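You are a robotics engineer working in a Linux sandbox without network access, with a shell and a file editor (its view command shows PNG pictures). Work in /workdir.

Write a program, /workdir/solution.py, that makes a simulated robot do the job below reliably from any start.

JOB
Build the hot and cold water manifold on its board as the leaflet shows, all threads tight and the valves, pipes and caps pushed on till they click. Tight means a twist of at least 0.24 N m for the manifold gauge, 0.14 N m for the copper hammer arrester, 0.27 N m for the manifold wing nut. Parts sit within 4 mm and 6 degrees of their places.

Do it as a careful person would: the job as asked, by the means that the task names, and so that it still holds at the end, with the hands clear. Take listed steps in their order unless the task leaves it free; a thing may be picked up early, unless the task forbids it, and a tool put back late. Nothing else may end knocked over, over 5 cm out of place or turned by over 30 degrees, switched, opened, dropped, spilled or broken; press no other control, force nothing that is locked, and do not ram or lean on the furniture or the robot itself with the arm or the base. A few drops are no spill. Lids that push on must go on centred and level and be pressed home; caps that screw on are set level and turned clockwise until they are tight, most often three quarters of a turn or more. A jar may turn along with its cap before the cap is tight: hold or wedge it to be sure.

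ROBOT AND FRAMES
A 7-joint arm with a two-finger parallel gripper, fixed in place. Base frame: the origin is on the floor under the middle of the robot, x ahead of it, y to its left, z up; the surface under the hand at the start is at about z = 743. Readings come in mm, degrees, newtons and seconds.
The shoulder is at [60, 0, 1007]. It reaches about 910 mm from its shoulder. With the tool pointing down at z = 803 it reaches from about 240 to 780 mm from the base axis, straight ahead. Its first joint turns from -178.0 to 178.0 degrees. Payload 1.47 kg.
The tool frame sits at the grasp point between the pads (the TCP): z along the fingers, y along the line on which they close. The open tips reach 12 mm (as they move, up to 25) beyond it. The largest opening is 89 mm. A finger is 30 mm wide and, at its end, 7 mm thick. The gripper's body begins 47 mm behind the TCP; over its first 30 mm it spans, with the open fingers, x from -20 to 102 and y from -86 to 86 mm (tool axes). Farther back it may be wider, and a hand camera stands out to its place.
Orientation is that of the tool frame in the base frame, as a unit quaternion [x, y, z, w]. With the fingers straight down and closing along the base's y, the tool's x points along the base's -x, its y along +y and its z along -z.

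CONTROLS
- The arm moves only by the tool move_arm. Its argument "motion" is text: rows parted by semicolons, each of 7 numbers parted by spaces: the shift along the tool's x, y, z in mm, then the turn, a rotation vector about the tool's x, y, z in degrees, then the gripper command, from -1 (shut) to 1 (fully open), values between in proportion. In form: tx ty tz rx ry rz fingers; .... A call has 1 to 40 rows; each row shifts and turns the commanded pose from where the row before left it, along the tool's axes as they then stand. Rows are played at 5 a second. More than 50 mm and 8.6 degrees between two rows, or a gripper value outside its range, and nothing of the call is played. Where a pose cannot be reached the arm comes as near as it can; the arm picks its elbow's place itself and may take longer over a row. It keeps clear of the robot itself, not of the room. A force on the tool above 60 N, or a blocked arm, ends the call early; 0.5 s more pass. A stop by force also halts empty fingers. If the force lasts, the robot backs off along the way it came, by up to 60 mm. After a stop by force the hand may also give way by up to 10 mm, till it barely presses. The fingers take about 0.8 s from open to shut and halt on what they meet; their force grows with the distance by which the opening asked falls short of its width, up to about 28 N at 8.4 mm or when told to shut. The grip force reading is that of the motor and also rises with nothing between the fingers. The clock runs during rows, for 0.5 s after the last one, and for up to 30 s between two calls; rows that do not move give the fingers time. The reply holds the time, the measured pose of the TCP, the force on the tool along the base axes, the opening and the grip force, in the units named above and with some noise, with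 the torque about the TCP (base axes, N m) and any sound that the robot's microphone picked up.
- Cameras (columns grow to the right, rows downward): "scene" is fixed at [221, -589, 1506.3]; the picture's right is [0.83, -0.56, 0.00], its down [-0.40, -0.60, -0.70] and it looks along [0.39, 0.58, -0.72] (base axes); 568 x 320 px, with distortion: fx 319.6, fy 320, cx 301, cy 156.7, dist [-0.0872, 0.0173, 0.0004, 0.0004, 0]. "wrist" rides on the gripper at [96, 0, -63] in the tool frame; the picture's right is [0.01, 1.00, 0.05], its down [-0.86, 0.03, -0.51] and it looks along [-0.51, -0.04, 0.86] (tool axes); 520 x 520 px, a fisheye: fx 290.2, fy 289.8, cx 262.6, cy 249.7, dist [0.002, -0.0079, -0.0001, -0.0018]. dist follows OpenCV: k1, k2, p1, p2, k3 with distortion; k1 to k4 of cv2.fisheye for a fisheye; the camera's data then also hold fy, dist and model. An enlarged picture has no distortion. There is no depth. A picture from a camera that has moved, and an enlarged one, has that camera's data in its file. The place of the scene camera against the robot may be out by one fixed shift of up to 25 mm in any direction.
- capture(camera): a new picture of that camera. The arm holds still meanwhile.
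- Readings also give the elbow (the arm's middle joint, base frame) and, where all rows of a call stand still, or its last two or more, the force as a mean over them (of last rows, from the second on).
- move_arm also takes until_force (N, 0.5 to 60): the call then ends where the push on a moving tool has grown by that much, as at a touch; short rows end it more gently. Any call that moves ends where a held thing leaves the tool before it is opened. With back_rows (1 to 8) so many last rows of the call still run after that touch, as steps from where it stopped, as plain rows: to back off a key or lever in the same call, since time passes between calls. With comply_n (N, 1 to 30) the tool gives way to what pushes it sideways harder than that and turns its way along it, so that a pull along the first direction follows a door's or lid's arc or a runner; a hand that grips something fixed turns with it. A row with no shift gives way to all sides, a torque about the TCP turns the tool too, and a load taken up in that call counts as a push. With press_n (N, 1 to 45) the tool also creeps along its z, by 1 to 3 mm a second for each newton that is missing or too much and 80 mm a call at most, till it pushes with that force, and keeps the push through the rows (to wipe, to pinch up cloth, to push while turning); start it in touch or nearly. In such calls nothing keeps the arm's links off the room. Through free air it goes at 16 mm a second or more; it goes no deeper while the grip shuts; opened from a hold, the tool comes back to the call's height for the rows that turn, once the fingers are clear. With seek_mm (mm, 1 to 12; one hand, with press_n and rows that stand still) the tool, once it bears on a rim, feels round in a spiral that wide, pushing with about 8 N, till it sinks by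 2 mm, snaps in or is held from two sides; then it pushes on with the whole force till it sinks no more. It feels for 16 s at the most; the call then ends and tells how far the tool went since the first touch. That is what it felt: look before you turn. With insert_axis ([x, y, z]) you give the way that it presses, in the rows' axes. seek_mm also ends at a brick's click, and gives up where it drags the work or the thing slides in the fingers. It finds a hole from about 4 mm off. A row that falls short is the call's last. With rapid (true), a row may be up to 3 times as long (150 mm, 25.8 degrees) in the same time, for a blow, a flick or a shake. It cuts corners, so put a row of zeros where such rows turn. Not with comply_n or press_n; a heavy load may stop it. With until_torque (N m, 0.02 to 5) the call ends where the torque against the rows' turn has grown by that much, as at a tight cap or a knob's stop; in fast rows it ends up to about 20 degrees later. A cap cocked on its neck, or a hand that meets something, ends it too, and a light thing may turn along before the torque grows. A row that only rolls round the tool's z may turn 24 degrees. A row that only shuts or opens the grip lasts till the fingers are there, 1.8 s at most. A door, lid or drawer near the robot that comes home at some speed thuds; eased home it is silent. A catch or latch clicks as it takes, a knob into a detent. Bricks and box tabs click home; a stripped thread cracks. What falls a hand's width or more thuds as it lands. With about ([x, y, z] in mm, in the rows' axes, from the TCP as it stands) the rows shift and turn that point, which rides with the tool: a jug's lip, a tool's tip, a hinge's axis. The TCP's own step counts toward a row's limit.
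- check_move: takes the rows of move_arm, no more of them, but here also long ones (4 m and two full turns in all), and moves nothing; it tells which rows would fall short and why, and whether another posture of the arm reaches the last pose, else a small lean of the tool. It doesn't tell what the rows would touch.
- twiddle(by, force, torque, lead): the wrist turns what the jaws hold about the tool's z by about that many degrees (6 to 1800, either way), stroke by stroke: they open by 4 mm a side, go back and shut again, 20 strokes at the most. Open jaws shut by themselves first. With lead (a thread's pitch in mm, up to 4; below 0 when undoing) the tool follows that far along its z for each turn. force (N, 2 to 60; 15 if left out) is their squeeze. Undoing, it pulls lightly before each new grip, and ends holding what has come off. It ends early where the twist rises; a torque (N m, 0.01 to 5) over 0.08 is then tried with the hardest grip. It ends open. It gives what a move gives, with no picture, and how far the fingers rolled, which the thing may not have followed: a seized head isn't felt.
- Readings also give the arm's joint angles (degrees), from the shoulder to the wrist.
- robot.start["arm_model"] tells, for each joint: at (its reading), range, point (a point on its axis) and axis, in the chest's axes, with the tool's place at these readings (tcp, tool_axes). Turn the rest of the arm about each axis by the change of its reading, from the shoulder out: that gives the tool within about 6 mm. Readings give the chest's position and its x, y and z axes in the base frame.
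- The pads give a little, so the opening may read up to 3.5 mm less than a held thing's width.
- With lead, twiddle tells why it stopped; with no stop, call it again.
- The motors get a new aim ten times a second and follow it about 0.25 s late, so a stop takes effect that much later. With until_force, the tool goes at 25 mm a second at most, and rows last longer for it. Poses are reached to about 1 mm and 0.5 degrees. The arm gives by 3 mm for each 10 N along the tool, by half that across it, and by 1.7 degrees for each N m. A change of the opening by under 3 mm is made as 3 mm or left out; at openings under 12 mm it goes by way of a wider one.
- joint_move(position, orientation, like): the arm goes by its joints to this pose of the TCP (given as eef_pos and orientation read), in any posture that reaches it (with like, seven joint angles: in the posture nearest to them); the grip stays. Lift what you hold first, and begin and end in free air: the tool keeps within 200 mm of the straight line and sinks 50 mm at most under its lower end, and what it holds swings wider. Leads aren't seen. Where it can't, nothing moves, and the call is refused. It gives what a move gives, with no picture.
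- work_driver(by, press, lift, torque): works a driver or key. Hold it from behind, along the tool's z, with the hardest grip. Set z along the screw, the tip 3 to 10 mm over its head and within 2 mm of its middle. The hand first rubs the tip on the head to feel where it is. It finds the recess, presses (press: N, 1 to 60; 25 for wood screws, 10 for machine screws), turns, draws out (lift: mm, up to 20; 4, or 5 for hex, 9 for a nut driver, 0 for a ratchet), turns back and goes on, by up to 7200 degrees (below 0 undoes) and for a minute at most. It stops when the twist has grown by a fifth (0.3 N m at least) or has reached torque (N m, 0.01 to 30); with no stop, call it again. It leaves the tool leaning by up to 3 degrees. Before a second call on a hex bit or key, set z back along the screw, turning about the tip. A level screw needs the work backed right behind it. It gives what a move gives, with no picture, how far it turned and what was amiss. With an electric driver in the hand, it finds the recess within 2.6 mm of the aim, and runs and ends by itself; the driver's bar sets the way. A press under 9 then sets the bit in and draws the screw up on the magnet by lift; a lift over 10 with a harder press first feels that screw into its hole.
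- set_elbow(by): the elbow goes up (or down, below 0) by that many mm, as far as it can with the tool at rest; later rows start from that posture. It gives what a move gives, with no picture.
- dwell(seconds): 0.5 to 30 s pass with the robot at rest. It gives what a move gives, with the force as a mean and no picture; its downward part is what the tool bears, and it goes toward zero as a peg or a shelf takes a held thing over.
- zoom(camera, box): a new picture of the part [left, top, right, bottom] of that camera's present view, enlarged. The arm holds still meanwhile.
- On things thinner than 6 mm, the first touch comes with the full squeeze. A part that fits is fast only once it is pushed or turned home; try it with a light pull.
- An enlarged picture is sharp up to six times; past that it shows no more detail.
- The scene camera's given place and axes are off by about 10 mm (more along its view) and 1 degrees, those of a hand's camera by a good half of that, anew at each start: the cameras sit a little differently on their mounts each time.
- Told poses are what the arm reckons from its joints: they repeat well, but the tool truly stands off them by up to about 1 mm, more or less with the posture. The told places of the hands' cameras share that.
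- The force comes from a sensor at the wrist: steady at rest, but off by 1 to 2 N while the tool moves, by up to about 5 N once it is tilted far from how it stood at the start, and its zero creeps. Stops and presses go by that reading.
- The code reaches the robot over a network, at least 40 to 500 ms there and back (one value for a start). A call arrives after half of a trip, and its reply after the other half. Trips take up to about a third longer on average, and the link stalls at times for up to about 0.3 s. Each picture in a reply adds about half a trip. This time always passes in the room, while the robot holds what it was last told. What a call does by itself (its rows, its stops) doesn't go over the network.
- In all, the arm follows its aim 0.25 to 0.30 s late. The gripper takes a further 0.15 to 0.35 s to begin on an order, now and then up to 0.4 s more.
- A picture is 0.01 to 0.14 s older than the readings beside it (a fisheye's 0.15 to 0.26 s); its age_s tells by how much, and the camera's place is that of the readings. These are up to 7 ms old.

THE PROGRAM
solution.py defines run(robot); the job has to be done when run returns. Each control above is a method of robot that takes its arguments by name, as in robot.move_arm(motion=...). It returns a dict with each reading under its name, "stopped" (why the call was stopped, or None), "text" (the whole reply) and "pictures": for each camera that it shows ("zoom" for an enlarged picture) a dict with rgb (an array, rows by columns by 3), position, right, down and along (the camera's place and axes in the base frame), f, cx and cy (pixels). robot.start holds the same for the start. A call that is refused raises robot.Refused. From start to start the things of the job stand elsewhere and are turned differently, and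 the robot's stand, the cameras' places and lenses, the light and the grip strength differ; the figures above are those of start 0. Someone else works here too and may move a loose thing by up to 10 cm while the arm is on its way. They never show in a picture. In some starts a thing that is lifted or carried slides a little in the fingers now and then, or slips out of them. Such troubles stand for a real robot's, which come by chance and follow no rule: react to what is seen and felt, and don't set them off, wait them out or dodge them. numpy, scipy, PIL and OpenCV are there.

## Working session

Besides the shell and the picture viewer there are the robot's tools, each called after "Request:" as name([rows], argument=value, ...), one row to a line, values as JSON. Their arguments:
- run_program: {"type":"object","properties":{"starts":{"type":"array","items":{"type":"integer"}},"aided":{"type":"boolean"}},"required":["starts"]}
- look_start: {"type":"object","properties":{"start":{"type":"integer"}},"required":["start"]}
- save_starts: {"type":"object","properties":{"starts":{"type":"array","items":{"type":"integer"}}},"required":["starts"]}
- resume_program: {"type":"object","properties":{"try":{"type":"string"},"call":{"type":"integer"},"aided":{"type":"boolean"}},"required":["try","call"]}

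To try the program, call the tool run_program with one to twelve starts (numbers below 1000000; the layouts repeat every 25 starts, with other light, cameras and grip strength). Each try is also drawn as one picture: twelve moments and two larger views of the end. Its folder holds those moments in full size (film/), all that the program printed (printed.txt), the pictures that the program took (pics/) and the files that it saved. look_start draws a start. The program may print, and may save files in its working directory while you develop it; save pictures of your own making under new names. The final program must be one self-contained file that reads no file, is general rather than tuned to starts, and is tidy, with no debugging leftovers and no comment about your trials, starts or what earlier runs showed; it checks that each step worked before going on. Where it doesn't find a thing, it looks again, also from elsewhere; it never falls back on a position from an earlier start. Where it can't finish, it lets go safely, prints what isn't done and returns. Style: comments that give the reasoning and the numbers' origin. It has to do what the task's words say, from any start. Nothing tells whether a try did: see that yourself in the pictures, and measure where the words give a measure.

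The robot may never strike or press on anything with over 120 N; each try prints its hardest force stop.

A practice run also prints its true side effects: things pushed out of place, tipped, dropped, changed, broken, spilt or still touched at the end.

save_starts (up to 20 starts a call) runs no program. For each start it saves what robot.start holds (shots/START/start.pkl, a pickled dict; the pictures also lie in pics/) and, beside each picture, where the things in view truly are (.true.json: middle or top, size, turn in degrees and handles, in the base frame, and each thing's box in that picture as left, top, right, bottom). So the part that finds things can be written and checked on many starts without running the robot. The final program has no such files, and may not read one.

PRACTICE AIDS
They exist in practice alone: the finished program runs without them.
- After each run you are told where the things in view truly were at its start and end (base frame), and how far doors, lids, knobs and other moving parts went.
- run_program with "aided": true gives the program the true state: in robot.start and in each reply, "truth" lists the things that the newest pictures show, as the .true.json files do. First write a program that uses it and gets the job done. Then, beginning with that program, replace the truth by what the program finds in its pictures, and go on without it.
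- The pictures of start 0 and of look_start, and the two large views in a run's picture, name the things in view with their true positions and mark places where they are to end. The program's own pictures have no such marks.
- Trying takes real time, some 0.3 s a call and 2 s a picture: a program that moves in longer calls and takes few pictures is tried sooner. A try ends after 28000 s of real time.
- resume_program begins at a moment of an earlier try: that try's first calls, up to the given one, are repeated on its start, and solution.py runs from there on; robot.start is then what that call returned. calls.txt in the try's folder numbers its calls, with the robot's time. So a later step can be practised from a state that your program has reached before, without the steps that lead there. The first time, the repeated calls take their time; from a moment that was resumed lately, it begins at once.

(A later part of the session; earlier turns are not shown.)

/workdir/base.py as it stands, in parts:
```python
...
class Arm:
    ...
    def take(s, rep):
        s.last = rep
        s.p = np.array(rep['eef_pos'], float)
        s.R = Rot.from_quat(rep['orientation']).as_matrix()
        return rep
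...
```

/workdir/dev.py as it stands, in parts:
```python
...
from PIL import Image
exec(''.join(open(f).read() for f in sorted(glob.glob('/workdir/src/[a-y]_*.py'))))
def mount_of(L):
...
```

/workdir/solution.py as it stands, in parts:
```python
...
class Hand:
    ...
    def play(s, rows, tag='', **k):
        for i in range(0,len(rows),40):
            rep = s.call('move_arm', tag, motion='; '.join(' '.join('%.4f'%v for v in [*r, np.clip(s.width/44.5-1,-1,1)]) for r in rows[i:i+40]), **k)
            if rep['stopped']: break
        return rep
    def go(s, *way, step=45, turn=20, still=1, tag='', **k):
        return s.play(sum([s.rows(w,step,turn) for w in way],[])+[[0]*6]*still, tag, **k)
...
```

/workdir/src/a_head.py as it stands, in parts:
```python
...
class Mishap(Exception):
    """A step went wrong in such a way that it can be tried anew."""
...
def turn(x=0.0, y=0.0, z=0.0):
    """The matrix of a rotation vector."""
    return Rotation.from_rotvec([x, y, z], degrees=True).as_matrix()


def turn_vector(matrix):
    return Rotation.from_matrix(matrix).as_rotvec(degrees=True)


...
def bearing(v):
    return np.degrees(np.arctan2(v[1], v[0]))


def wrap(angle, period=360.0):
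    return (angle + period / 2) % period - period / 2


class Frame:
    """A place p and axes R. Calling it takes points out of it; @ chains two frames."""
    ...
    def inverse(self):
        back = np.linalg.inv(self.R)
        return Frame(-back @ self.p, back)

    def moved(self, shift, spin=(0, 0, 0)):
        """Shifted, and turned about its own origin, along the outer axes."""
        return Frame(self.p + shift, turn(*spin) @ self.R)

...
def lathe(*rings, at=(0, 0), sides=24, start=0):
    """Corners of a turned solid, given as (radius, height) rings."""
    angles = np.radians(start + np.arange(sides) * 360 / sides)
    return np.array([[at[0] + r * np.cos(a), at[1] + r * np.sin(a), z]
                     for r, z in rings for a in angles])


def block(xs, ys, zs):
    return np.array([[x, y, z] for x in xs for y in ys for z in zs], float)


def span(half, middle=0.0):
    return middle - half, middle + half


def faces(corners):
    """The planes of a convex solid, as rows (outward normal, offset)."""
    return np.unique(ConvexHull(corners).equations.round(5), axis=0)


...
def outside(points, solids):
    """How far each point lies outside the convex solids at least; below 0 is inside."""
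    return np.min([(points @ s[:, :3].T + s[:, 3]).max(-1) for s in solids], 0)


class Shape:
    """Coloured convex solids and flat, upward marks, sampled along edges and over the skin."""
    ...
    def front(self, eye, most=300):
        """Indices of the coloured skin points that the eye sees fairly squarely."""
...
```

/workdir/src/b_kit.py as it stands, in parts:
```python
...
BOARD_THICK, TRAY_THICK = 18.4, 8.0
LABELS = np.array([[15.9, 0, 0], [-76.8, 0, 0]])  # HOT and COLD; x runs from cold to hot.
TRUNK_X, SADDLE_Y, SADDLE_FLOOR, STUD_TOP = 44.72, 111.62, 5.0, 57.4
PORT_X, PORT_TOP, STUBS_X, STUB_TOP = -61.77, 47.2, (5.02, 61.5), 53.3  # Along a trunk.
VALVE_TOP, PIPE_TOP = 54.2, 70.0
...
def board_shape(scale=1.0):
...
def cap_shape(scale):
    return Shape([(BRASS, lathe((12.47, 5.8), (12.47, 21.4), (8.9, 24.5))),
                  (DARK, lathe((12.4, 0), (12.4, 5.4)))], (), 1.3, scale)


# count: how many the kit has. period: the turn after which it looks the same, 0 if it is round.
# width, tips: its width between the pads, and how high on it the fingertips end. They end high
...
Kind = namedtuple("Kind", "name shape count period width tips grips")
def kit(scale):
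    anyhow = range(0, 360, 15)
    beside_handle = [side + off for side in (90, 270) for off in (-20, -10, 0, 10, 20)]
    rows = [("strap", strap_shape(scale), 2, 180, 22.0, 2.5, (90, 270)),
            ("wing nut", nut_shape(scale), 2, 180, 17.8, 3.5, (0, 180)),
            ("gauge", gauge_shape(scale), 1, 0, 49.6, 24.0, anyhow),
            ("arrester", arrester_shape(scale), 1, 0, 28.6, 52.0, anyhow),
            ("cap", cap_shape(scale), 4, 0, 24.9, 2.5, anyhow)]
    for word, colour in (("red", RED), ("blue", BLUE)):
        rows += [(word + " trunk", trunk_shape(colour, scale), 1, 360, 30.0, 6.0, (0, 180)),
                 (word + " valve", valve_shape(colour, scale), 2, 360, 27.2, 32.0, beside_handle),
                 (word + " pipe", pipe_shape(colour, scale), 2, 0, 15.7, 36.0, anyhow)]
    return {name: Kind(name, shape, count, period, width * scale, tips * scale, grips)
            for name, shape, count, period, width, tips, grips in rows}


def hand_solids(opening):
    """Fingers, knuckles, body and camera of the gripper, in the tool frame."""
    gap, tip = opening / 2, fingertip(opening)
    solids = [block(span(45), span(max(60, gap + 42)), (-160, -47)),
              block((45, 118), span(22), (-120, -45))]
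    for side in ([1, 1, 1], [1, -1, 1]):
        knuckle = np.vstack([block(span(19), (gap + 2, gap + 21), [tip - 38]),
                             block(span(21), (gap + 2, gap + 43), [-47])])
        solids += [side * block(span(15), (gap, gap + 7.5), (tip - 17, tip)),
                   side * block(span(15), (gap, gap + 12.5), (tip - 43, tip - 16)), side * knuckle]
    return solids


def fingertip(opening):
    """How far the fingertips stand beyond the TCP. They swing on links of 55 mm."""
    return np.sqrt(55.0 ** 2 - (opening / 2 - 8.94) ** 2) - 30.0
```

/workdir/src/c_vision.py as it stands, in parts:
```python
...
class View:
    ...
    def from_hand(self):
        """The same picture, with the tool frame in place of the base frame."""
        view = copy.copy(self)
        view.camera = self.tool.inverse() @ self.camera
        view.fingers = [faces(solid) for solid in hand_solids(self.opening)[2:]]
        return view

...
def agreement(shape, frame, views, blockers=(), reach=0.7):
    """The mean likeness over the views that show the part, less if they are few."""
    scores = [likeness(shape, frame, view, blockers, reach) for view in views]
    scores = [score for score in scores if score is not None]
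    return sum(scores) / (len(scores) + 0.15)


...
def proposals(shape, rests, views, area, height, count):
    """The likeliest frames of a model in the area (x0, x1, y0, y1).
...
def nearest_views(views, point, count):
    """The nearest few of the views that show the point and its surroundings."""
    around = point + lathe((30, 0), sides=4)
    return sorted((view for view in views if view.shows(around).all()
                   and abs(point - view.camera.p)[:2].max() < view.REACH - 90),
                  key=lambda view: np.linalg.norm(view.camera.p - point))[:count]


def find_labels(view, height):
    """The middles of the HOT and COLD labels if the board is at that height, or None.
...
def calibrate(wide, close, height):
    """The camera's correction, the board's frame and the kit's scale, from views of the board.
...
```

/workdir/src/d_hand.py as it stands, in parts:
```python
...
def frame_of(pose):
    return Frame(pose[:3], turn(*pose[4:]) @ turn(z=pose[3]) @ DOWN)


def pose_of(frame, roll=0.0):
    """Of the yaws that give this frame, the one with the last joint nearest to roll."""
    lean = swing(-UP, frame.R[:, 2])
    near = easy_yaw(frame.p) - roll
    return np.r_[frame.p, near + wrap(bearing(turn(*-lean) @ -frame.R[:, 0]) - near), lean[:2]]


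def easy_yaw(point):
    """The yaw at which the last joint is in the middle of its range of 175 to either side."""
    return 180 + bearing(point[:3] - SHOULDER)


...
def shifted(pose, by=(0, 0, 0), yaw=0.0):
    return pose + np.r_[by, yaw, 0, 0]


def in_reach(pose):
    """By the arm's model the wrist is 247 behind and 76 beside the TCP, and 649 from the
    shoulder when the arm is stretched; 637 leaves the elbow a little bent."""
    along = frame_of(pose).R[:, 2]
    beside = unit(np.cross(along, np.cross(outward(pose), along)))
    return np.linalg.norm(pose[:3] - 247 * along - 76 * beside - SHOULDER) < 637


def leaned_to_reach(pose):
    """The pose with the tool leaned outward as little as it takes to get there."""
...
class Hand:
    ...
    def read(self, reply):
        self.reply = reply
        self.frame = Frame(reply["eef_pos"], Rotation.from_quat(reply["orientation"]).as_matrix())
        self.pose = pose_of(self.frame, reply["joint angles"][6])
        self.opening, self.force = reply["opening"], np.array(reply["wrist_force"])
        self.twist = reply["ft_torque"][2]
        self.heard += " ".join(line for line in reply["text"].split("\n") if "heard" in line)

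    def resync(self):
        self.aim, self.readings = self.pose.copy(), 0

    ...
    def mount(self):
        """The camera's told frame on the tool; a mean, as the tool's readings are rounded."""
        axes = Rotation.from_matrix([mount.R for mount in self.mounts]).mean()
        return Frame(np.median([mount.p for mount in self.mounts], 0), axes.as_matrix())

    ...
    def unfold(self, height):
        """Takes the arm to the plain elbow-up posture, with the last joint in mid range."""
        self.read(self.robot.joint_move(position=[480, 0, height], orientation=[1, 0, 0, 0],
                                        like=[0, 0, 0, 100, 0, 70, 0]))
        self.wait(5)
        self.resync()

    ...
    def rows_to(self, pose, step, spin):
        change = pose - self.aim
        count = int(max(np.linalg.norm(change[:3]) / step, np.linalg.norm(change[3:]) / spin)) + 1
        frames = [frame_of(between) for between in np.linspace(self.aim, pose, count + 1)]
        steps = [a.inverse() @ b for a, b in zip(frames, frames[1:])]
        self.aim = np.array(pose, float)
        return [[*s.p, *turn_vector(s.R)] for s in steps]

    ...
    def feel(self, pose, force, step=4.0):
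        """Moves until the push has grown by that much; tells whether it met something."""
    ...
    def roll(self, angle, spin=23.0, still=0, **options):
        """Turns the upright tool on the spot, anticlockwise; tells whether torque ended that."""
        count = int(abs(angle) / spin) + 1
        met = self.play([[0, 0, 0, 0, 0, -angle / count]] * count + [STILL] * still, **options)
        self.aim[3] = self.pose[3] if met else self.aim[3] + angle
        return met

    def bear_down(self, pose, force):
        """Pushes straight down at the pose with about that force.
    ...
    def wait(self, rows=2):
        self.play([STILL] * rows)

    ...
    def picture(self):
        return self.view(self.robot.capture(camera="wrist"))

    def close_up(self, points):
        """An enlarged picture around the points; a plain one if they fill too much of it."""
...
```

```bash
cd /workdir && python3 - <<'E'
s=open('src/b_kit.py').read()
s=s.replace('''# count: how many''','''def cup_shape(scale):
    """A pipe's holder on the tray. It is looked for only so that the fingers can avoid it."""
    return Shape([(STEEL, lathe((13, 0), (13, 14.3)))], [(DARK, lathe((8.5, 14.3)))], 1.5, scale)


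# count: how many''').replace('''            ("cap", cap_shape(scale), 4, 0, 24.9, 2.5, anyhow)]''','''            ("cap", cap_shape(scale), 4, 0, 24.9, 2.5, anyhow),
            ("cup", cup_shape(scale), 4, 0, 26.0, 0.0, ())]''')
s=s.replace('''def hand_solids''','''# base: the step whose part carries this one. seat, yaw: where on that its foot belongs.
# travel: how far above the seat it first meets the base. slack: how far above the seat it may
# come to rest once it has entered. joint: how it is made fast. torque: the twist asked for.
Step = namedtuple("Step", "name kind base seat yaw travel slack joint torque", defaults=[0])


def leaflet():
    """The leaflet's steps. Red goes by the HOT label, the threaded ports point to the left,
    and the valves' handles to the front. The low gauge precedes the tall arrester, which the
    leaflet shows in the same panel, so that the hand has room to turn it."""
    lines = (("hot", "red", TRUNK_X), ("cold", "blue", -TRUNK_X))
    ends = (("left", SADDLE_Y), ("right", -SADDLE_Y))
    outlets = [(line, colour, number, x) for line, colour, _ in lines
               for number, x in enumerate(STUBS_X, 1)]
    steps = [Step(f"{line} trunk", f"{colour} trunk", "board", (x, 0, SADDLE_FLOOR), -90,
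                  16.7, 2.5, "lay") for line, colour, x in lines]
    steps += [Step(f"{end} strap", "strap", "board", (0, y, 28.3), 90, 21.4, 2.5, "lay")
              for end, y in ends]
    steps += [Step(f"{end} wing nut", "wing nut", "board", (0, y, 43.3), 0, 14.1, 11, "screw", 0.27)
              for end, y in ends]
    steps += [Step(name, name, base, (PORT_X, 0, PORT_TOP - 11), 0, 11, 8.5, "screw", torque)
              for name, base, torque in (("gauge", "cold trunk", 0.24),
                                         ("arrester", "hot trunk", 0.14))]
    steps += [Step(f"{line} valve {n}", f"{colour} valve", f"{line} trunk",
                   (x, 0, STUB_TOP - 18), 0, 18, 14, "push") for line, colour, n, x in outlets]
    steps += [Step(f"{line} pipe {n}", f"{colour} pipe", f"{line} valve {n}",
                   (0, 0, VALVE_TOP - 18), 0, 18, 14, "push") for line, colour, n, _ in outlets]
    steps += [Step(f"{line} cap {n}", "cap", f"{line} pipe {n}",
                   (0, 0, PIPE_TOP - 18), 0, 18, 14, "push") for line, _, n, _ in outlets]
    return steps


def hand_solids''')
open('src/b_kit.py','w').write(s)
E
cat > src/e_bench.py <<'E'
# ------------------------------------------------------------------------------ the bench

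class Part:
    """A thing of some kind, where it was last seen."""

    def __init__(self, kind, frame):
        self.kind, self.shape, self.frame = kind, kind.shape, frame

    @property
    def middle(self):
        return self.frame(self.shape.middle)

    @property
    def points(self):
        return self.frame(np.vstack([self.shape.skin, self.shape.corners]))

    @property
    def solids(self):
        turned = [(planes[:, :3] @ self.frame.R.T, planes[:, 3]) for planes in self.shape.solids]
        return [np.c_[normals, offsets - normals @ self.frame.p] for normals, offsets in turned]

    def overlaps(self, other):
        if {self.kind.name.split()[-1], other.kind.name.split()[-1]} == {"cup", "pipe"}:
            return False
        return (np.linalg.norm(self.middle - other.middle) < self.shape.radius + other.shape.radius
                and any(outside(np.vstack([a.points, a.middle]), b.solids).min() < -3
                        for a, b in ((self, other), (other, self))))


def around(points, margin):
    """Points that enclose the given ones with a margin."""
    return (np.reshape(points, (-1, 1, 3)) + margin * np.r_[np.eye(3), -np.eye(3)]).reshape(-1, 3)


class Bench:
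    """Knows what stands where, and takes the hand from place to place clear of it."""

    # Points to look from, in the board's frame: they cover the bench to both sides and in front.
    LOOKOUTS = [(-125, 0), (-125, -190), (-115, -350), (55, -350), (75, -210), (55, 200),
                (55, 350), (-100, 350), (-110, 190)]

    def __init__(self, hand):
        self.hand = hand
        self.loose, self.fitted, self.held = [], {}, None  # The held part is in the tool frame.
        self.bumps = np.zeros((0, 3))  # Where the fingers met something that was not seen.
        hand.correction, self.board, self.scale = self.find_board()
        self.table = self.board.p[2] - BOARD_THICK * self.scale
        self.kinds = kit(self.scale)
        kind = Kind("board", board_shape(self.scale), 1, 360, 0, 0, ())
        self.fitted["board"] = Part(kind, self.board)
        self.fences = np.zeros((0, 3))
        self.survey()
        self.fences = self.make_fences()

    def find_board(self):
        """Looks at the board from all sides. Turns of the wrist tell where the camera sits on
        it, shifts tell the board's size, and leans tell the camera's place along the tool."""
        hand, height = self.hand, 743 + BOARD_THICK  # The task's rough height, as a first guess.
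        hand.unfold(height + 240)

        def stand(eye, yaw, lean=(0, 0)):
            pose = np.r_[0, 0, 0, yaw, lean]
            hand.go(leaned_to_reach(shifted(pose, eye - frame_of(pose)(hand.eye))), still=6)

        for x, y in ((620, 0), (560, 150), (560, -150), (480, 0)):
            stand(np.array([x, y, height + 290]), 180, (0, -19))
            wide, close = [hand.picture()], []
            labels = find_labels(wide[0], height)
            if labels is None:
                continue
            board = Frame(labels[0], turn(z=bearing(labels[0] - labels[1]))) @ Frame(-LABELS[0])
            for eye, yaw, lean in (((0, 110, 250), 270, 0), ((0, -40, 260), 270, 25),
                                   ((40, 120, 230), 200, 0), ((40, -120, 230), 160, 0),
                                   ((0, -110, 250), 90, 0), ((0, 40, 260), 90, -25)):
                stand(board(eye), yaw, (lean, 0))
                wide.append(hand.picture())
                close += [hand.close_up(board(block(span(85), (side * 90, side * 165), [10])))
                          for side in (-1, 1) if yaw in (90, 270) or side * eye[1] > 0]
            try:
                return calibrate(wide, close, height)
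            except Mishap as mishap:
                print(f"Looking for the board again: {mishap}.")
        raise Mishap("the board was not found")

    def make_fences(self):
        """Points on the nearest places that the leaflet and other people's things may take.

        The leaflet stands behind the board and leans back by 30 degrees; to the sides, whatever
        lies beyond the outermost part of the kit is not ours.
        """
        ys = [self.board.inverse()(part.middle)[1] for part in self.loose] + [-200, 200]
        card = [(105 + 0.57 * z, y, z) for y in range(-220, 221, 20) for z in range(0, 280, 15)]
        others = [(x, y, z) for x in range(-280, 280, 20) for z in range(0, 81, 20)
                  for gap in range(50, 170, 20) for y in (min(ys) - gap, max(ys) + gap)]
        return self.board(card + others) - UP * BOARD_THICK

    @property
    def parts(self):
        return [*self.fitted.values(), *self.loose]

    def obstacles(self, *ignored):
        return np.vstack([self.bumps] + [part.points for part in self.parts if part not in ignored])

    def blockers(self, point, *ignored):
        """The solids that may hide something at the point from the camera."""
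        return [solid for part in self.parts if part not in ignored
                and np.linalg.norm((part.middle - point)[:2]) < part.shape.radius + 60
                for solid in part.solids]

    def missing(self, kind):
        return kind.count - sum(part.kind is kind for part in self.parts)

    def survey(self, shift=(0, 0)):
        spots = self.board(np.c_[np.add(self.LOOKOUTS, shift), np.zeros(len(self.LOOKOUTS))])
        self.search(spots, self.board((-50, 0, 0)), (310, 530))

    def search_near(self, point):
        """Searches a little farther around the point than a thing may have been moved."""
        spots = point + np.array([[-70, 0, 0], [30, 75, 0], [30, -75, 0]])
        spots[:, 0] = np.minimum(spots[:, 0], self.board.p[0] + 90)  # Short of the leaflet.
        self.search(spots, point, (135, 135))

    def search(self, spots, middle, half):
        """Looks down from the spots, forgets parts that are gone, and finds the missing ones."""
        views = []
        self.hand.width = FULLY_OPEN
        for spot in spots:
            # Leaned like this, the camera has the spot in the middle of its free view.
            self.stand_over(spot, np.r_[0, 0, self.table + 170, 180, 0, -19])
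            views.append(self.hand.picture())
        for part in list(self.loose):
            near = nearest_views(views, part.middle, 4)
            if len(near) > 1 and agreement(part.shape, part.frame, near,
                                           self.blockers(part.middle, part)) < RECOGNISED:
                self.loose.remove(part)
        area, found = (*span(half[0], middle[0]), *span(half[1], middle[1])), []
        for kind in filter(self.missing, self.kinds.values()):
            for guess in proposals(kind.shape, self.rests(kind), views, area, self.table + 25,
                                   2 * kind.count + 10):
                near = nearest_views(views, guess(kind.shape.middle), 4)
                if not any(Part(kind, guess).overlaps(part) for part in self.parts):
                    # The quick score hardly sees a valve's handle, so all its turns are tried.
                    spins = range(0, 360, 15) if "valve" in kind.name else [0]
                    guesses = [guess @ Frame(R=turn(z=spin)) for spin in spins]
                    score, frame = best_fit(kind.shape, guesses, near, (3, 3, 3, 0, 0, 10), tries=1)
                    found.append((score, Part(kind, frame)))
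        for score, part in sorted(found, key=lambda entry: -entry[0]):
            if (score > RECOGNISED and self.missing(part.kind)
                    and not any(map(part.overlaps, self.parts))):
                self.loose.append(part)

    def rests(self, kind):
        """The ways in which a part may stand on the bench or a tray, as frames over the origin."""
        long = kind.shape.radius > 55
        step = 380 / kind.shape.radius if long else 20
        heights = [self.table] + [self.table + TRAY_THICK * self.scale] * (not long)
        return [Frame(UP * z, turn(z=yaw)) for z in heights
                for yaw in np.arange(0, max(kind.period, 1), step)]

    def safe_height(self, start, goal):
        """The height of the TCP at which the hand and its load pass over all on the way."""
        things = np.vstack([self.obstacles(), self.fences[self.fences[:, 2] < self.table + 85]])
        solids = hand_solids(max(self.hand.opening, self.hand.width))
        low = np.vstack(solids[2:] + hand_solids(20)[2:] + [self.held.points] * bool(self.held)
                        if self.held else solids[2:] + hand_solids(20)[2:])
        height = 0
        for pose in np.linspace(start, goal, 10):
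            distance = np.linalg.norm(things[:, :2] - pose[:2], axis=1)
            for points in (low, np.vstack(solids[:2])):
                points = points @ frame_of(pose).R.T
                near = distance < np.linalg.norm(points[:, :2], axis=1).max() + 30
                top = things[near, 2].max(initial=self.table + 30)
                height = max(height, top + 20 - points[:, 2].min())
        return height

    def travel(self, goal):
        """Goes up and across to the goal, or to a safe height over it."""
        hand, way = self.hand, [self.hand.aim, goal]
        if abs(goal[3] - hand.aim[3]) > 30 or abs(goal[1] - hand.aim[1]) > 110:
            # Turns and long ways are made where neither camera nor load can swing into the leaflet.
            back = 120 - max(100, self.held.shape.radius if self.held else 0)
            way[1:1] = [shifted(pose, self.board.R[:, 0]
                                * min(0, back - self.board.inverse()(pose[:3])[0])) for pose in way]
        height = max(self.safe_height(a, b) for a, b in zip(way, way[1:]))
        hand.go(*[leaned_to_reach(shifted(pose, UP * max(0, height - pose[2]))) for pose in way],
                still=4)

    def stand_over(self, point, pose):
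        """Keeps the pose's attitude and least height, and puts the camera right over the point."""
        self.travel(shifted(pose, (point - frame_of(pose)(self.hand.eye)) * [1, 1, 0]))

    def crowding(self, pose, opening, things):
        """A cost for a hand that comes down to the pose: 0 if it clears everything by 10 mm."""
        solids, cost = [faces(solid) for solid in hand_solids(opening)], 0
        for points, weight in ((things, 1.0), (self.fences, 0.2)):
            points = points[np.linalg.norm(points[:, :2] - pose[:2], axis=1) < 170]
            points = points[points[:, 2] > pose[2] - 32]
            gap = min(outside(frame_of(shifted(pose, UP * up)).inverse()(points), solids)
                      .min(initial=10) for up in (0, 25))
            cost += weight * (10 - gap) ** 2
        return cost


E
cat > src/f_job.py <<'E'
# -------------------------------------------------------------------------------- the job

class Job:
    """Fits the parts one by one, and checks each."""

    ROOM = 12.0  # How much wider than a part the fingers come down around it.
    # Shifts along the tool's x and y that are tried if a part lands on a rim. The fingers centre
    # it along y, so x is the likelier to be off; the fits have about 0.8 mm of play.
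    NUDGES = [(0, 0), (0, 0), (0.8, 0), (-0.8, 0), (0, 0.8), (0, -0.8), (1.6, 0), (-1.6, 0)]

    def __init__(self, hand):
        self.hand, self.bench = hand, Bench(hand)
        self.scale = self.bench.scale

    def do(self, step):
        """Does one step, with new tries after a mishap; the last one is raised."""
        for tries_left in range(5, -1, -1):
            try:
                if tries_left == 5 or not self.look_at_seat(step):
                    self.pick(step)
                    self.insert(step)
                if step.joint == "screw":
                    self.screw(step)
                elif step.joint == "push" and not self.clicked():
                    self.push_with_fingertips(step)
                self.check(step)
                return
            except Mishap as mishap:
                self.let_go()
                if not tries_left:
                    raise
                print(f"{step.name}: {mishap}; trying again.")

    def seat(self, step):
        """Where the part belongs: upright, and plumb under the mouth that it has to enter."""
        base = self.bench.fitted[step.base].frame
        mouth = base(self.scale * (step.seat + step.travel * UP))
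        return Frame(mouth - self.scale * step.travel * UP, turn(z=base.yaw + step.yaw))

    def seat_poses(self, step, grip):
        """The hand's poses that put a part, held at the frame grip, into its seat."""
        period = self.bench.kinds[step.kind].period
        seat, poses = self.seat(step), []
        for yaw in range(0, 360, period if period and step.joint != "screw" else 15):
            pose = pose_of(seat.moved(0, UP * yaw) @ grip.inverse())
            if abs(pose[3] - easy_yaw(pose)) < 165 and in_reach(shifted(pose, 55 * UP)):
                poses.append(pose)
        return poses

    def seat_cost(self, step, pose, things):
        # A screw is set on with the wrist wound back, ready for its first stroke.
        wound = pose[3] - easy_yaw(pose) - 60 * (step.joint == "screw")
        return (self.bench.crowding(pose, self.bench.kinds[step.kind].width + 8, things)
                + abs(wound) * (5 if step.joint == "screw" else 0.02))

    def grasp(self, part, yaw):
        """The pose that grips a standing part, or None. To reach a far one the tool leans about
        the line on which the fingers close, which keeps the pads flat on the part."""
        kind, tip = part.kind, fingertip(part.kind.width)
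        for lean in sorted(range(-26, 27, 2), key=abs):
            R = part.frame.R @ turn(z=yaw) @ DOWN @ turn(y=lean)
            dip = 15 * abs(np.sin(np.radians(lean)))  # Of the fingertips' lower corners.
            pinch = part.frame(UP * (max(kind.tips, 2.5 + dip) + 12))
            pose = pose_of(Frame(pinch - (tip - 12) * R[:, 2], R))
            if in_reach(shifted(pose, 45 * UP)):
                return pose if abs(pose[3] - easy_yaw(pose)) < 168 else None
        return None

    def choose(self, step, parts):
        """The part and the grip with the most room for the hand, here and at the seat."""
        bench, options = self.bench, []
        for part in parts:
            things = bench.obstacles(part)
            for yaw in part.kind.grips:
                pose = self.grasp(part, yaw)
                ends = [] if pose is None else self.seat_poses(
                    step, frame_of(pose).inverse() @ part.frame)
                if ends:
                    cost = (bench.crowding(pose, part.kind.width + self.ROOM, things)
                            + 0.5 * np.linalg.norm(pose[4:]) + 0.02 * abs(pose[3] - easy_yaw(pose)))
                    if len(ends) == 1:
                        cost += self.seat_cost(step, ends[0], things)
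                    options.append((cost, part, yaw))
        if not options:
            raise Mishap(f"no {step.kind} can be reached")
        return min(options, key=lambda option: option[0])[1:]

    def find(self, name):
        """The loose parts of a kind; if none is known, the bench is searched anew."""
        for shift in (None, (20, 45), (-60, -45)):
            if shift:
                self.bench.survey(shift)
            parts = [part for part in self.bench.loose if part.kind.name == name]
            if parts:
                return parts
        raise Mishap(f"no {name} was found")

    def confirm(self, part, views):
        """Measures a loose part on close views. If it has been moved, it is searched for."""
        shifts = [(0, 0, 0), *lathe((4, 0), sides=6), 7 * UP, -7 * UP]
        spins = range(20, 360, 20) if "valve" in part.kind.name else ()
        guesses = [part.frame.moved(shift) for shift in shifts]
        guesses += [part.frame @ Frame(R=turn(z=spin)) for spin in spins]
        blockers = self.bench.blockers(part.middle, part)
        _, frame = best_fit(part.shape, guesses, views, (3, 3, 2, 0, 0, 5), blockers)
        if min(agreement(part.shape, frame, [view], blockers) for view in views) < RECOGNISED:
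            self.bench.loose.remove(part)
            self.bench.search_near(part.middle)
            raise Mishap("the part is not where it was")
        part.frame = frame

    def pick(self, step):
        hand, bench = self.hand, self.bench
        part, yaw = self.choose(step, self.find(step.kind))
        hand.width = part.kind.width + self.ROOM
        bench.stand_over(part.middle, self.grasp(part, yaw))
        views = [hand.close_up(around(part.points, 12))]
        self.confirm(part, views)
        part, yaw = self.choose(step, [part])
        pose = self.grasp(part, yaw)
        over = UP * (part.points[:, 2].max() + 36 - pose[2])  # The fingertips just over its top.
        bench.travel(shifted(pose, over))
        self.lower(leaned_to_reach(shifted(pose, over)))
        hand.go(hand.aim)
        views.append(hand.close_up(around(part.points, 10)))
        self.confirm(part, views)
        pose = self.grasp(part, yaw)
        hand.go(leaned_to_reach(shifted(pose, over - 3 * UP)), still=1)
        self.lower(pose)
        hand.grip(0)
        bench.loose.remove(part)
        if not -3.5 < hand.opening - part.kind.width < 2:
            hand.grip(part.kind.width + self.ROOM)
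            self.rise()
            bench.search_near(part.middle)
            raise Mishap("the fingers did not close on the part")
        grip = hand.frame.inverse() @ part.frame
        bench.held = Part(part.kind, grip.moved(-grip(part.shape.middle) * [0, 1, 0]))
        hand.go(shifted(pose, 40 * UP), step=8, still=0)

    def lower(self, pose):
        """Takes the empty hand down, and remembers the place if something is in the way."""
        hand = self.hand
        if np.linalg.norm((pose - hand.aim)[:3]) > 1 and hand.feel(pose, 5, step=5):
            tips = block([0], span(hand.opening / 2 + 4), [fingertip(hand.opening)])
            self.bench.bumps = np.vstack([self.bench.bumps, hand.frame(tips)])
            raise Mishap("the fingers met something on their way down")

    def rise(self, height=45):
        self.hand.go(leaned_to_reach(shifted(self.hand.aim, UP * height)), step=10, still=0)

    def measure_grip(self):
        """Measures how the held part sits in the fingers, where it may have slid or swung."""
        held = self.bench.held
        views = [self.hand.close_up(self.hand.frame(around(held.points, 8))).from_hand()]
        steady = fit(held.shape, held.frame, views, (0.4, 0.3, 0.5, 0.2, 0.5, 0.5), (1, 1) + FINE)
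        pinch = Frame((0, 0, 10))
        swings = np.arange(-4, 5) * min(6, 200 / held.shape.radius)
        guesses = [pinch.moved((x, 0, z), (0, angle, 0)) @ pinch.inverse() @ held.frame
                   for x in range(-9, 10, 3) for z in range(-6, 13, 3) for angle in swings]
        score, slid = best_fit(held.shape, guesses, views, (3, 0.3, 3, 0.2, 5, 0.5), tries=5)
        if score < RECOGNISED:
            raise Mishap("the part does not sit in the hand as it should")
        held.frame = slid if score > 1.15 * agreement(held.shape, steady, views) else steady

    def insert(self, step):
        """Carries the held part to its seat, enters it, starts its joint and lets go."""
        hand, bench = self.hand, self.bench
        base, travel = bench.fitted[step.base], step.travel * self.scale
        things = bench.obstacles()

        def best_pose(near=None):
            poses = self.seat_poses(step, bench.held.frame)
            if not poses:
                raise Mishap("the part cannot be fitted as it is held")
            return min(poses, key=lambda pose: self.seat_cost(step, pose, things)
                       if near is None else abs(pose[3] - near[3]))

        def look_at_base():
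            mouth = self.seat(step)(travel * UP)
            view = hand.close_up(around(mouth - 15 * UP, min(base.shape.radius / 3 + 15, 65)))
            view.fingers += Part(bench.held.kind, view.tool @ bench.held.frame).solids
            return view

        pose = best_pose()
        views = []
        if step.base != "board":  # The board is fixed, and known from the calibration.
            bench.stand_over(self.seat(step).p, pose)
            views.append(look_at_base())
        bench.travel(shifted(pose, UP * (travel + 28)))
        hand.heard = ""
        for nudge in self.NUDGES:
            hand.go(shifted(pose, UP * (travel + 28)), step=10)
            self.measure_grip()
            if views:
                views[1:] = [look_at_base()]
                tilt = 0.1 if "trunk" in step.base else 1.0
                base.frame = fit(base.shape, base.frame, views, (1, 1, 0.5, tilt, tilt, 0.3),
                                 (1.2, 1) + FINE, bench.blockers(self.seat(step).p, base))
            pose = best_pose(pose)
            pose = shifted(pose, frame_of(pose).R[:, :2] @ nudge * [1, 1, 0])
            if self.enter(step, pose):
                break
        else:
            self.rise(30)
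            raise Mishap("the part does not go into its seat")
        bench.held, width = None, bench.held.kind.width
        pose[2] = hand.pose[2]
        if step.joint == "screw":
            pose = self.start_thread(step, pose)
        elif step.joint == "push":
            self.push(pose, 28)  # Beyond that the part slides in the fingers.
        hand.grip(width + 8)
        hand.resync()
        if step.joint != "screw":
            self.rise()

    def enter(self, step, pose):
        """Lowers the held part toward the seated pose; tells whether it went in."""
        hand, travel = self.hand, step.travel * self.scale
        hand.go(shifted(pose, UP * (travel + 8)), step=8, still=2)
        hand.go(shifted(pose, UP * (travel + 3)), still=2)
        # Slowly past the rim, since a harder touch there would tilt the part in the fingers.
        if not hand.feel(shifted(pose, UP * (travel - 4)), 3.5, step=1):
            hand.feel(shifted(pose, -3 * UP), 4, step=2)
        return hand.pose[2] - pose[2] < step.slack * self.scale

    def clicked(self):
        return "snap" in self.hand.heard or "click" in self.hand.heard

    def push(self, pose, most):
        """Pushes down ever harder until the joint clicks or the force is reached, then eases."""
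        hand, pose, rest = self.hand, pose.copy(), min(self.hand.force[2], 0)
        for force in range(8, int(1.4 * most), 3):
            if self.clicked() or hand.force[2] - rest > most:
                break
            hand.bear_down(pose, force)
            pose[2] = hand.pose[2]
        hand.bear_down(pose, 0)

    def push_with_fingertips(self, step):
        """Presses on the part's top with the shut hand, harder than a grip can."""
        hand, bench = self.hand, self.bench
        top = self.seat(step)(UP * bench.kinds[step.kind].shape.corners[:, 2].max())
        things = bench.obstacles()
        pose = min((np.r_[top + UP * fingertip(0), easy_yaw(top) + yaw, 0, 0]
                    for yaw in (0, -45, 45, -90, 90)), key=lambda p: bench.crowding(p, 0, things))
        bench.travel(shifted(pose, 25 * UP))
        hand.grip(0)
        hand.go(shifted(pose, 22 * UP), step=10)
        if not hand.feel(shifted(pose, -5 * UP), 4, step=2):
            raise Mishap("the part is not in its seat")
        self.push(np.r_[pose[:2], hand.pose[2], pose[3:]], 46)  # Such fits take 42 N at most.
        self.rise()
        if not self.clicked():
            print(f"{step.name}: pushed with full force, but no click was heard.")

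    def start_thread(self, step, pose):
        """A third of a turn under a light push, about the part's axis however it is held."""
        hand, axis = self.hand, Frame(self.seat(step).p)
        held_at = axis.inverse() @ frame_of(pose)
        poses = [pose_of(axis.moved(-3 * UP, -angle * UP) @ held_at) for angle in range(0, 121, 6)]
        hand.play([row for p in poses for row in hand.rows_to(p, 10, 8)], until_torque=0.15)
        hand.resync()
        return hand.pose

    def screw(self, step):
        """Runs the part down its thread in strokes of the wrist, then tightens it."""
        hand, kind, seat = self.hand, self.bench.kinds[step.kind], self.seat(step)
        winged = kind.period > 0
        wide = 2 * np.linalg.norm(kind.shape.corners[:, :2], axis=1).max() + 10
        seated = seat(UP * (kind.tips + fingertip(kind.width)))
        first, last = easy_yaw(seated) + 160, easy_yaw(seated) - (20 if winged else 90)
        left = max(hand.pose[2] - seated[2], 0)  # Of the thread, which advances 1.35 a turn.
        left = min(left, step.slack)
        for _ in range(20):
            # The wings have to lie between the pads again, so a nut is taken half a turn back.
            yaw = first + 5 - (first + 5 - hand.pose[3]) % 180 if winged else first
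            hand.grip(wide)
            hand.go(np.r_[seated + UP * (left + 2), hand.aim[3], 0, 0], still=0)
            hand.roll(yaw - hand.aim[3])
            hand.go(np.r_[seated + UP * left, yaw, 0, 0], still=1)
            hand.grip(0)
            if abs(hand.opening - kind.width) > 3.5:
                raise Mishap("the fingers did not close on the part")
            # Slow near the end, so that the stop comes before the twist is too much.
            met = hand.roll(last - yaw, 16 if left > 2 else 5, until_torque=0.1)
            left = max(left - 1.35 * self.scale * (yaw - hand.pose[3]) / 360, 0)
            if met and self.tighten(step, 3 if winged else 1):
                hand.grip(wide)
                hand.resync()
                self.rise()
                return
        raise Mishap("the thread does not get tight")

    def tighten(self, step, angle):
        """Turns on in small steps until the part holds a third more than the twist asked for."""
        hand = self.hand
        for _ in range(30):
            if hand.aim[3] < easy_yaw(hand.aim) - 165:
                break
            hand.roll(-angle, 1.6, still=1)
            if hand.twist > 1.35 * step.torque:
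                hand.wait()
                if hand.twist > 1.25 * step.torque:
                    return True
        return False

    def look_at_seat(self, step):
        """The part that is seen to have entered the step's seat, or None."""
        hand, bench, seat = self.hand, self.bench, self.seat(step)
        kind = bench.kinds[step.kind]
        points = Part(kind, seat).points
        pose = np.r_[seat.p[:2], points[:, 2].max() + 50, hand.aim[3], 0, 0]
        if np.linalg.norm((pose - hand.aim)[:2]) > 40:
            pose[3] = easy_yaw(pose)
        bench.travel(pose)
        views = [hand.close_up(around(points, 10))]
        bench.stand_over(seat.p, pose)
        views.append(hand.close_up(around(points, 10)))
        spins = range(0, kind.period, 12) if kind.period and step.joint != "lay" else [0]
        guesses = [seat.moved(UP * up, UP * spin) for up in np.arange(0, step.travel, 3)
                   for spin in spins]
        score, frame = best_fit(kind.shape, guesses, views, (1.5, 1.5, 3, 1, 1, 5),
                                bench.blockers(seat.p))
        off = frame.p - seat.p
        if score > RECOGNISED and np.linalg.norm(off[:2]) < 2.5 and off[2] < step.slack:
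            return Part(kind, frame)
        return None

    def check(self, step):
        """Sees that the part is well within the 4 mm and 6 degrees allowed; squares it if not."""
        hand, seat = self.hand, self.seat(step)
        for _ in range(3):
            part = self.look_at_seat(step)
            if not part or np.linalg.norm(part.frame.p - seat.p) > 3 or part.frame.tilt > 4:
                raise Mishap("the part is not home in its seat")
            askew = wrap(part.frame.yaw - seat.yaw, part.kind.period or 1)
            if step.joint == "screw" or abs(askew) < 3:
                self.bench.fitted[step.name] = part
                return
            part, yaw = self.choose(step, [part])
            hand.width = part.kind.width + 8
            self.bench.travel(self.grasp(part, yaw))
            self.lower(self.grasp(part, yaw))
            hand.grip(0)
            hand.roll(-askew, 2, still=2, until_torque=0.4)
            hand.grip(part.kind.width + 8)
            self.rise()
        raise Mishap("the part stays askew")

    def let_go(self):
        """Frees the hand after a mishap; a part that it still holds is set down on the bench."""
        hand, bench = self.hand, self.bench
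        hand.wait()
        hand.resync()
        held = bench.held
        if held and hand.opening > held.kind.width / 2:
            self.set_down()
        elif held:
            bench.held, lost_at = None, hand.frame(held.middle)
            bench.search_near(lost_at)
        else:
            if hand.width == 0:
                hand.grip(hand.opening + 8)
            self.rise()

    def set_down(self):
        """Stands the held part on the freest spot in front of the board."""
        hand, bench, held = self.hand, self.bench, self.bench.held
        things = bench.obstacles()[:, :2]
        spots = bench.board([(x, y, 0) for x in (-150, -190, -230) for y in range(-200, 201, 40)])
        spot = max(spots, key=lambda s: min(np.linalg.norm(things - s[:2], axis=1).min(), 150))
        rests = [Frame((*spot[:2], bench.table), turn(z=yaw)) for yaw in range(0, 360, 15)]
        rest = min(rests, key=lambda r: abs(pose_of(r @ held.frame.inverse())[3] - 90))
        pose = pose_of(rest @ held.frame.inverse())
        bench.travel(shifted(pose, 25 * UP))
        hand.feel(shifted(pose, -15 * UP), 4, step=3)
        bench.held = None
        hand.grip(held.kind.width + self.ROOM)
        hand.resync()
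        self.rise()
        bench.loose.append(Part(held.kind, rest))


def run(robot):
    steps = leaflet()
    try:
        job = Job(Hand(robot))
        while steps:
            job.do(steps[0])
            steps.pop(0)
    except (Mishap, robot.Refused) as mishap:
        print(f"Stopped: {mishap}. Not done: {', '.join(step.name for step in steps)}.")
    else:
        print("The manifold is built.")
E
cat > src/z_dev.py <<'E'


# ---- development wrapper (not part of the final program)
import pickle as _pk, time as _tm, traceback as _tb, json as _js
np.set_printoptions(precision=2, suppress=True, linewidth=250)
_OUT = open('out.txt', 'w'); _CALLS = open('calls_log.txt', 'w'); _PICS = open('pics.pkl', 'wb'); _N = [0, 0.0]
def _log(*a): print('[%d %.0f]' % tuple(_N), *a, file=_OUT, flush=True)
def _f(fr): return '%s y%.1f t%.1f' % (fr.p.round(2), fr.yaw, fr.tilt)
class _Spy:
    def __init__(s, r): s.r = r; s.start = r.start; s.Refused = r.Refused; s.last = r.start
    def __getattr__(s, name):
        def call(**k):
            rep = getattr(s.r, name)(**k); _N[0] += 1
            if 'eef_pos' in rep:
                _N[1] = rep['clock']; s.last = rep
                extra = [l for l in rep['text'].split('\n') if not l.startswith(('clock', 'eef', 'orient', 'wrist_f', 'ft_', 'opening', 'grasp_f', 'joint', 'elbow', 'chest', 'stopped', 'mean f'))]
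                pose = pose_of(Frame(rep['eef_pos'], Rotation.from_quat(rep['orientation']).as_matrix()), rep['joint angles'][6])
                who = '/'.join(f.name for f in _tb.extract_stack()[-4:-2])
                print(_N[0], rep['clock'], who, pose.round(1).tolist(), 'F', rep['wrist_force'], 'T', rep['ft_torque'], 'w', rep['opening'], (rep['stopped'] or '')[:50], extra or '', file=_CALLS, flush=True)
                if [e for e in extra if 'stops so far' not in e] or (rep['stopped'] and 'asked' not in rep['stopped']): _log('  !', who, rep['stopped'] or '', extra, 'F', rep['wrist_force'])
            return rep
        return call
def _wrap(cls, name, after=None, before=None):
    f = getattr(cls, name)
    def g(s, *a, **k):
        b = before(s, *a) if before else None
        try: r = f(s, *a, **k)
        except Mishap as e:
            if not hasattr(e, 'told'): e.told = 1; _log('  MISHAP in', name, e)
            raise
        if after: after(s, r, b, *a)
        return r
    setattr(cls, name, g)
def _view(s, r, b, reply):
    pic = dict(next(iter(reply['pictures'].values()))); pic['rgb'] = cv2.imencode('.png', pic['rgb'])[1]
    _pk.dump(dict(n=_N[0], who=[f.name for f in _tb.extract_stack() if f.name != 'g'][-5:-1], pic=pic, mount=(s.mount.p, s.mount.R), opening=s.opening, fix=s.correction, truth=reply.get('truth')), _PICS); _PICS.flush()
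_wrap(Hand, 'view', _view)
_bf = best_fit; _S = [0]
def best_fit(*a, **k):
    r = _bf(*a, **k); _S[0] = r; return r
def _state(job):
    b = job.bench; P = lambda p: (p.kind.name, p.frame.p.tolist(), p.frame.R.tolist())
    return dict(fix=job.hand.correction.tolist(), board=(b.board.p.tolist(), b.board.R.tolist()), scale=float(b.scale), loose=[P(p) for p in b.loose], fitted={k: P(p) for k, p in b.fitted.items() if k != 'board'}, mount=(job.hand.mount.p.tolist(), job.hand.mount.R.tolist()))
def _do(s, step):
    _log('STEP', step.name); open('states.txt', 'a').write(_js.dumps([_N[0], step.name, _state(s)]) + '\n')
_wrap(Bench, 'find_board', lambda s, r, b: _log('cal', r[0], _f(r[1]), round(r[2], 4)))
_wrap(Bench, 'search', lambda s, r, b, *a: _log('  search: new', [(p.kind.name, *p.frame.p.round().astype(int).tolist(), round(p.frame.tilt)) for p in s.loose if p not in b], 'missing', {k.name: s.missing(k) for k in s.kinds.values() if s.missing(k)}), lambda s, *a: list(s.loose))
_wrap(Job, 'do', None, _do)
_wrap(Job, 'confirm', lambda s, r, b, part, views: _log('  confirm', _f(part.frame), 'd', part.frame.p - b.p, [round(agreement(part.shape, part.frame, [v]), 2).__float__() for v in views]), lambda s, part, v: part.frame)
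_wrap(Job, 'measure_grip', lambda s, r, b: _log('  grip', s.bench.held.frame.p, 'd', s.bench.held.frame.p - b.p, turn_vector(s.bench.held.frame.R @ b.R.T), 'free %.2f' % _S[0][0], _S[0][1].p - b.p, 'SLID' if _S[0][1] is s.bench.held.frame else ''), lambda s: s.bench.held.frame)
_wrap(Job, 'enter', lambda s, r, b, step, pose: _log('  enter', r, 'pose', pose, 'off', s.hand.pose - pose))
_wrap(Job, 'tighten', lambda s, r, b, *a: _log('  tighten', r, s.hand.twist, s.hand.pose))
_wrap(Job, 'look_at_seat', lambda s, r, b, step: _log('  seat', bool(r), '%.2f' % _S[0][0], _S[0][1].p - s.seat(step).p, 'yaw %.1f tilt %.1f' % (wrap(_S[0][1].yaw - s.seat(step).yaw), _S[0][1].tilt)))
for _n in ('pick', 'insert', 'screw', 'check', 'let_go'): _wrap(Job, _n)
_wrap(Job, 'push_with_fingertips', None, lambda s, *a: _log('  FINGERTIPS'))
_run = run
_RESUME = None
def run(robot):
    global leaflet
    if _RESUME:
        st = _RESUME; F = lambda p, R: Frame(p, np.array(R)); full = leaflet()
        def fb(s): s.hand.mounts = [F(*st['mount'])] * 20; s.hand.width = s.hand.opening; return np.array(st['fix']), F(*st['board']), st['scale']
        Bench.find_board = fb; sv = Bench.survey
        def first(s, *a):
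            Bench.survey = sv; s.loose = [Part(s.kinds[n], F(p, R)) for n, p, R in st['loose']]; s.fitted.update({k: Part(s.kinds[n], F(p, R)) for k, (n, p, R) in st['fitted'].items()})
        Bench.survey = first; leaflet = lambda: [x for x in full if x.name not in st['fitted']][:st.get('count', 99)]
    try: _run(_Spy(robot))
    finally: _log('END cpu %.0f' % _tm.process_time())
E
cat > build.py <<'E'
"""python3 build.py [final | resume RUN STEPNAME [count]]"""
import sys,glob,json
s=''.join(open(f).read() for f in sorted(glob.glob('/workdir/src/[a-y]_*.py')))
if sys.argv[1:2]!=['final']:
    d=open('/workdir/src/z_dev.py').read()
    if sys.argv[1:2]==['resume']:
        n,_,st=[x for x in map(json.loads,open(f'/workdir/runs/{sys.argv[2]}/states.txt')) if x[1]==sys.argv[3]][0]
        if sys.argv[4:]: st['count']=int(sys.argv[4])
        own=sum(1 for l in open(f'/workdir/runs/{sys.argv[2]}/calls.txt') if l[0].isdigit())-int(open(f'/workdir/runs/{sys.argv[2]}/out.txt').readlines()[-1][1:].split()[0])
        d=d.replace('_RESUME = None','_RESUME = '+repr(st)); print('resume at call',n+own)
    s+=d
open('/workdir/solution.py','w').write(s); compile(s,'solution.py','exec')
E
python3 build.py && wc solution.py
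```

```text
 1535  9432 76780 solution.py
```

Request:
run_program(starts=[0,13], aided=true)

```text
start 0: the program ran to its end; ended at 1055 s after 503 calls; force stops 0; side effects: none; picture: runs/016_start0/film.png
truly, at the start (base frame, mm): cold manifold trunk middle [601.0, -226.0, 770.0], turned -6.0 degrees; hot manifold trunk middle [561.0, -320.0, 770.0], turned 12.0 degrees; clamp strap middle [425.0, 39.0, 751.0], turned -24.0 degrees; clamp strap middle [493.0, -70.0, 751.0], turned 15.0 degrees; blue push-fit valve middle [588.0, 211.0, 778.0], turned -97.0 degrees; blue stub pipe middle [654.0, 380.0, 786.0], turned -92.0 degrees; brass test cap middle [717.0, 230.0, 763.0], turned -87.0 degrees; blue push-fit valve middle [571.0, 273.0, 778.0], turned -92.0 degrees; blue stub pipe middle [651.0, 271.0, 786.0], turned -92.0 degrees; brass test cap middle [691.0, 271.0, 763.0], turned -108.0 degrees; red push-fit valve middle [573.0, 328.0, 778.0], turned -92.0 degrees; red stub pipe middle [652.0, 326.0, 786.0], turned -92.0 degrees; brass test cap middle [718.0, 322.0, 763.0], turned -117.0 degrees; red push-fit valve middle [574.0, 383.0, 778.0], turned -92.0 degrees; red stub pipe middle [628.0, 237.0, 786.0], turned -75.0 degrees; brass test cap middle [737.0, 374.0, 763.0], turned -79.0 degrees
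truly, at the end (base frame, mm): cold manifold trunk middle [594.0, 3.0, 793.0], turned -92.0 degrees; hot manifold trunk middle [683.0, 0.0, 793.0], turned -92.0 degrees; clamp strap middle [641.0, 112.0, 797.0], turned -92.0 degrees; clamp strap middle [635.0, -110.0, 797.0], turned 88.0 degrees; blue push-fit valve middle [588.0, 211.0, 778.0], turned -97.0 degrees; blue stub pipe middle [654.0, 380.0, 786.0], turned -92.0 degrees; brass test cap middle [717.0, 230.0, 763.0], turned -87.0 degrees; blue push-fit valve middle [571.0, 273.0, 778.0], turned -92.0 degrees; blue stub pipe middle [651.0, 271.0, 786.0], turned -92.0 degrees; brass test cap middle [691.0, 271.0, 763.0], turned -108.0 degrees; red push-fit valve middle [573.0, 328.0, 778.0], turned -92.0 degrees; red stub pipe middle [652.0, 326.0, 786.0], turned -92.0 degrees; brass test cap middle [718.0, 322.0, 763.0], turned -117.0 degrees; red push-fit valve middle [574.0, 383.0, 778.0], turned -92.0 degrees; red stub pipe middle [628.0, 237.0, 786.0], turned -75.0 degrees; brass test cap middle [737.0, 374.0, 763.0], turned -79.0 degrees
arrester: stopped in row 14: the held thing left the tool; trying again.
Stopped: the arm fell short. Not done: arrester, hot valve 1, hot valve 2, cold valve 1, cold valve 2, hot pipe 1, hot pipe 2, cold pipe 1, cold pipe 2, hot cap 1, hot cap 2, cold cap 1, cold cap 2.

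start 13: the program ran to its end; ended at 634 s after 359 calls; force stops 0; side effects: none; picture: runs/016_start13/film.png
truly, at the start (base frame, mm): cold manifold trunk middle [710.0, -320.0, 765.0], turned 175.0 degrees; hot manifold trunk middle [622.0, -249.0, 765.0], turned -178.0 degrees; clamp strap middle [444.0, -23.0, 747.0], turned -7.0 degrees; clamp strap middle [512.0, -61.0, 747.0], turned -21.0 degrees; blue push-fit valve middle [576.0, 198.0, 774.0], turned -93.0 degrees; blue stub pipe middle [625.0, 184.0, 781.0], turned -98.0 degrees; brass test cap middle [720.0, 181.0, 759.0], turned -93.0 degrees; blue push-fit valve middle [578.0, 251.0, 774.0], turned -93.0 degrees; blue stub pipe middle [674.0, 288.0, 781.0], turned -95.0 degrees; brass test cap middle [696.0, 226.0, 759.0], turned -87.0 degrees; red push-fit valve middle [580.0, 303.0, 774.0], turned -93.0 degrees; red stub pipe middle [633.0, 242.0, 781.0], turned -84.0 degrees; brass test cap middle [450.0, -333.0, 752.0], turned -97.0 degrees; red push-fit valve middle [566.0, 345.0, 774.0], turned -105.0 degrees; red stub pipe middle [640.0, 343.0, 781.0], turned -97.0 degrees; brass test cap middle [726.0, 362.0, 759.0], turned -95.0 degrees
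truly, at the end (base frame, mm): cold manifold trunk middle [595.0, -21.0, 788.0], turned -93.0 degrees; hot manifold trunk middle [681.0, -25.0, 788.0], turned -93.0 degrees; clamp strap middle [642.0, 83.0, 792.0], turned -92.0 degrees; clamp strap middle [633.0, -131.0, 792.0], turned -92.0 degrees; blue push-fit valve middle [576.0, 198.0, 774.0], turned -93.0 degrees; blue stub pipe middle [625.0, 184.0, 781.0], turned -98.0 degrees; brass test cap middle [720.0, 181.0, 759.0], turned -93.0 degrees; blue push-fit valve middle [578.0, 251.0, 774.0], turned -93.0 degrees; blue stub pipe middle [674.0, 288.0, 781.0], turned -95.0 degrees; brass test cap middle [696.0, 226.0, 759.0], turned -87.0 degrees; red push-fit valve middle [580.0, 303.0, 774.0], turned -93.0 degrees; red stub pipe middle [633.0, 242.0, 781.0], turned -84.0 degrees; brass test cap middle [450.0, -333.0, 752.0], turned -97.0 degrees; red push-fit valve middle [566.0, 345.0, 774.0], turned -105.0 degrees; red stub pipe middle [640.0, 343.0, 781.0], turned -97.0 degrees; manifold gauge middle [632.0, -399.0, 769.0], turned -93.0 degrees
cold trunk: the part is not where it was; trying again.
right wing nut: no wing nut can be reached; trying again.
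right wing nut: no wing nut can be reached; trying again.
right wing nut: no wing nut can be reached; trying again.
right wing nut: no wing nut can be reached; trying again.
right wing nut: no wing nut can be reached; trying again.
Stopped: no wing nut can be reached. Not done: right wing nut, gauge, arrester, hot valve 1, hot valve 2, cold valve 1, cold valve 2, hot pipe 1, hot pipe 2, cold pipe 1, cold pipe 2, hot cap 1, hot cap 2, cold cap 1, cold cap 2.
```

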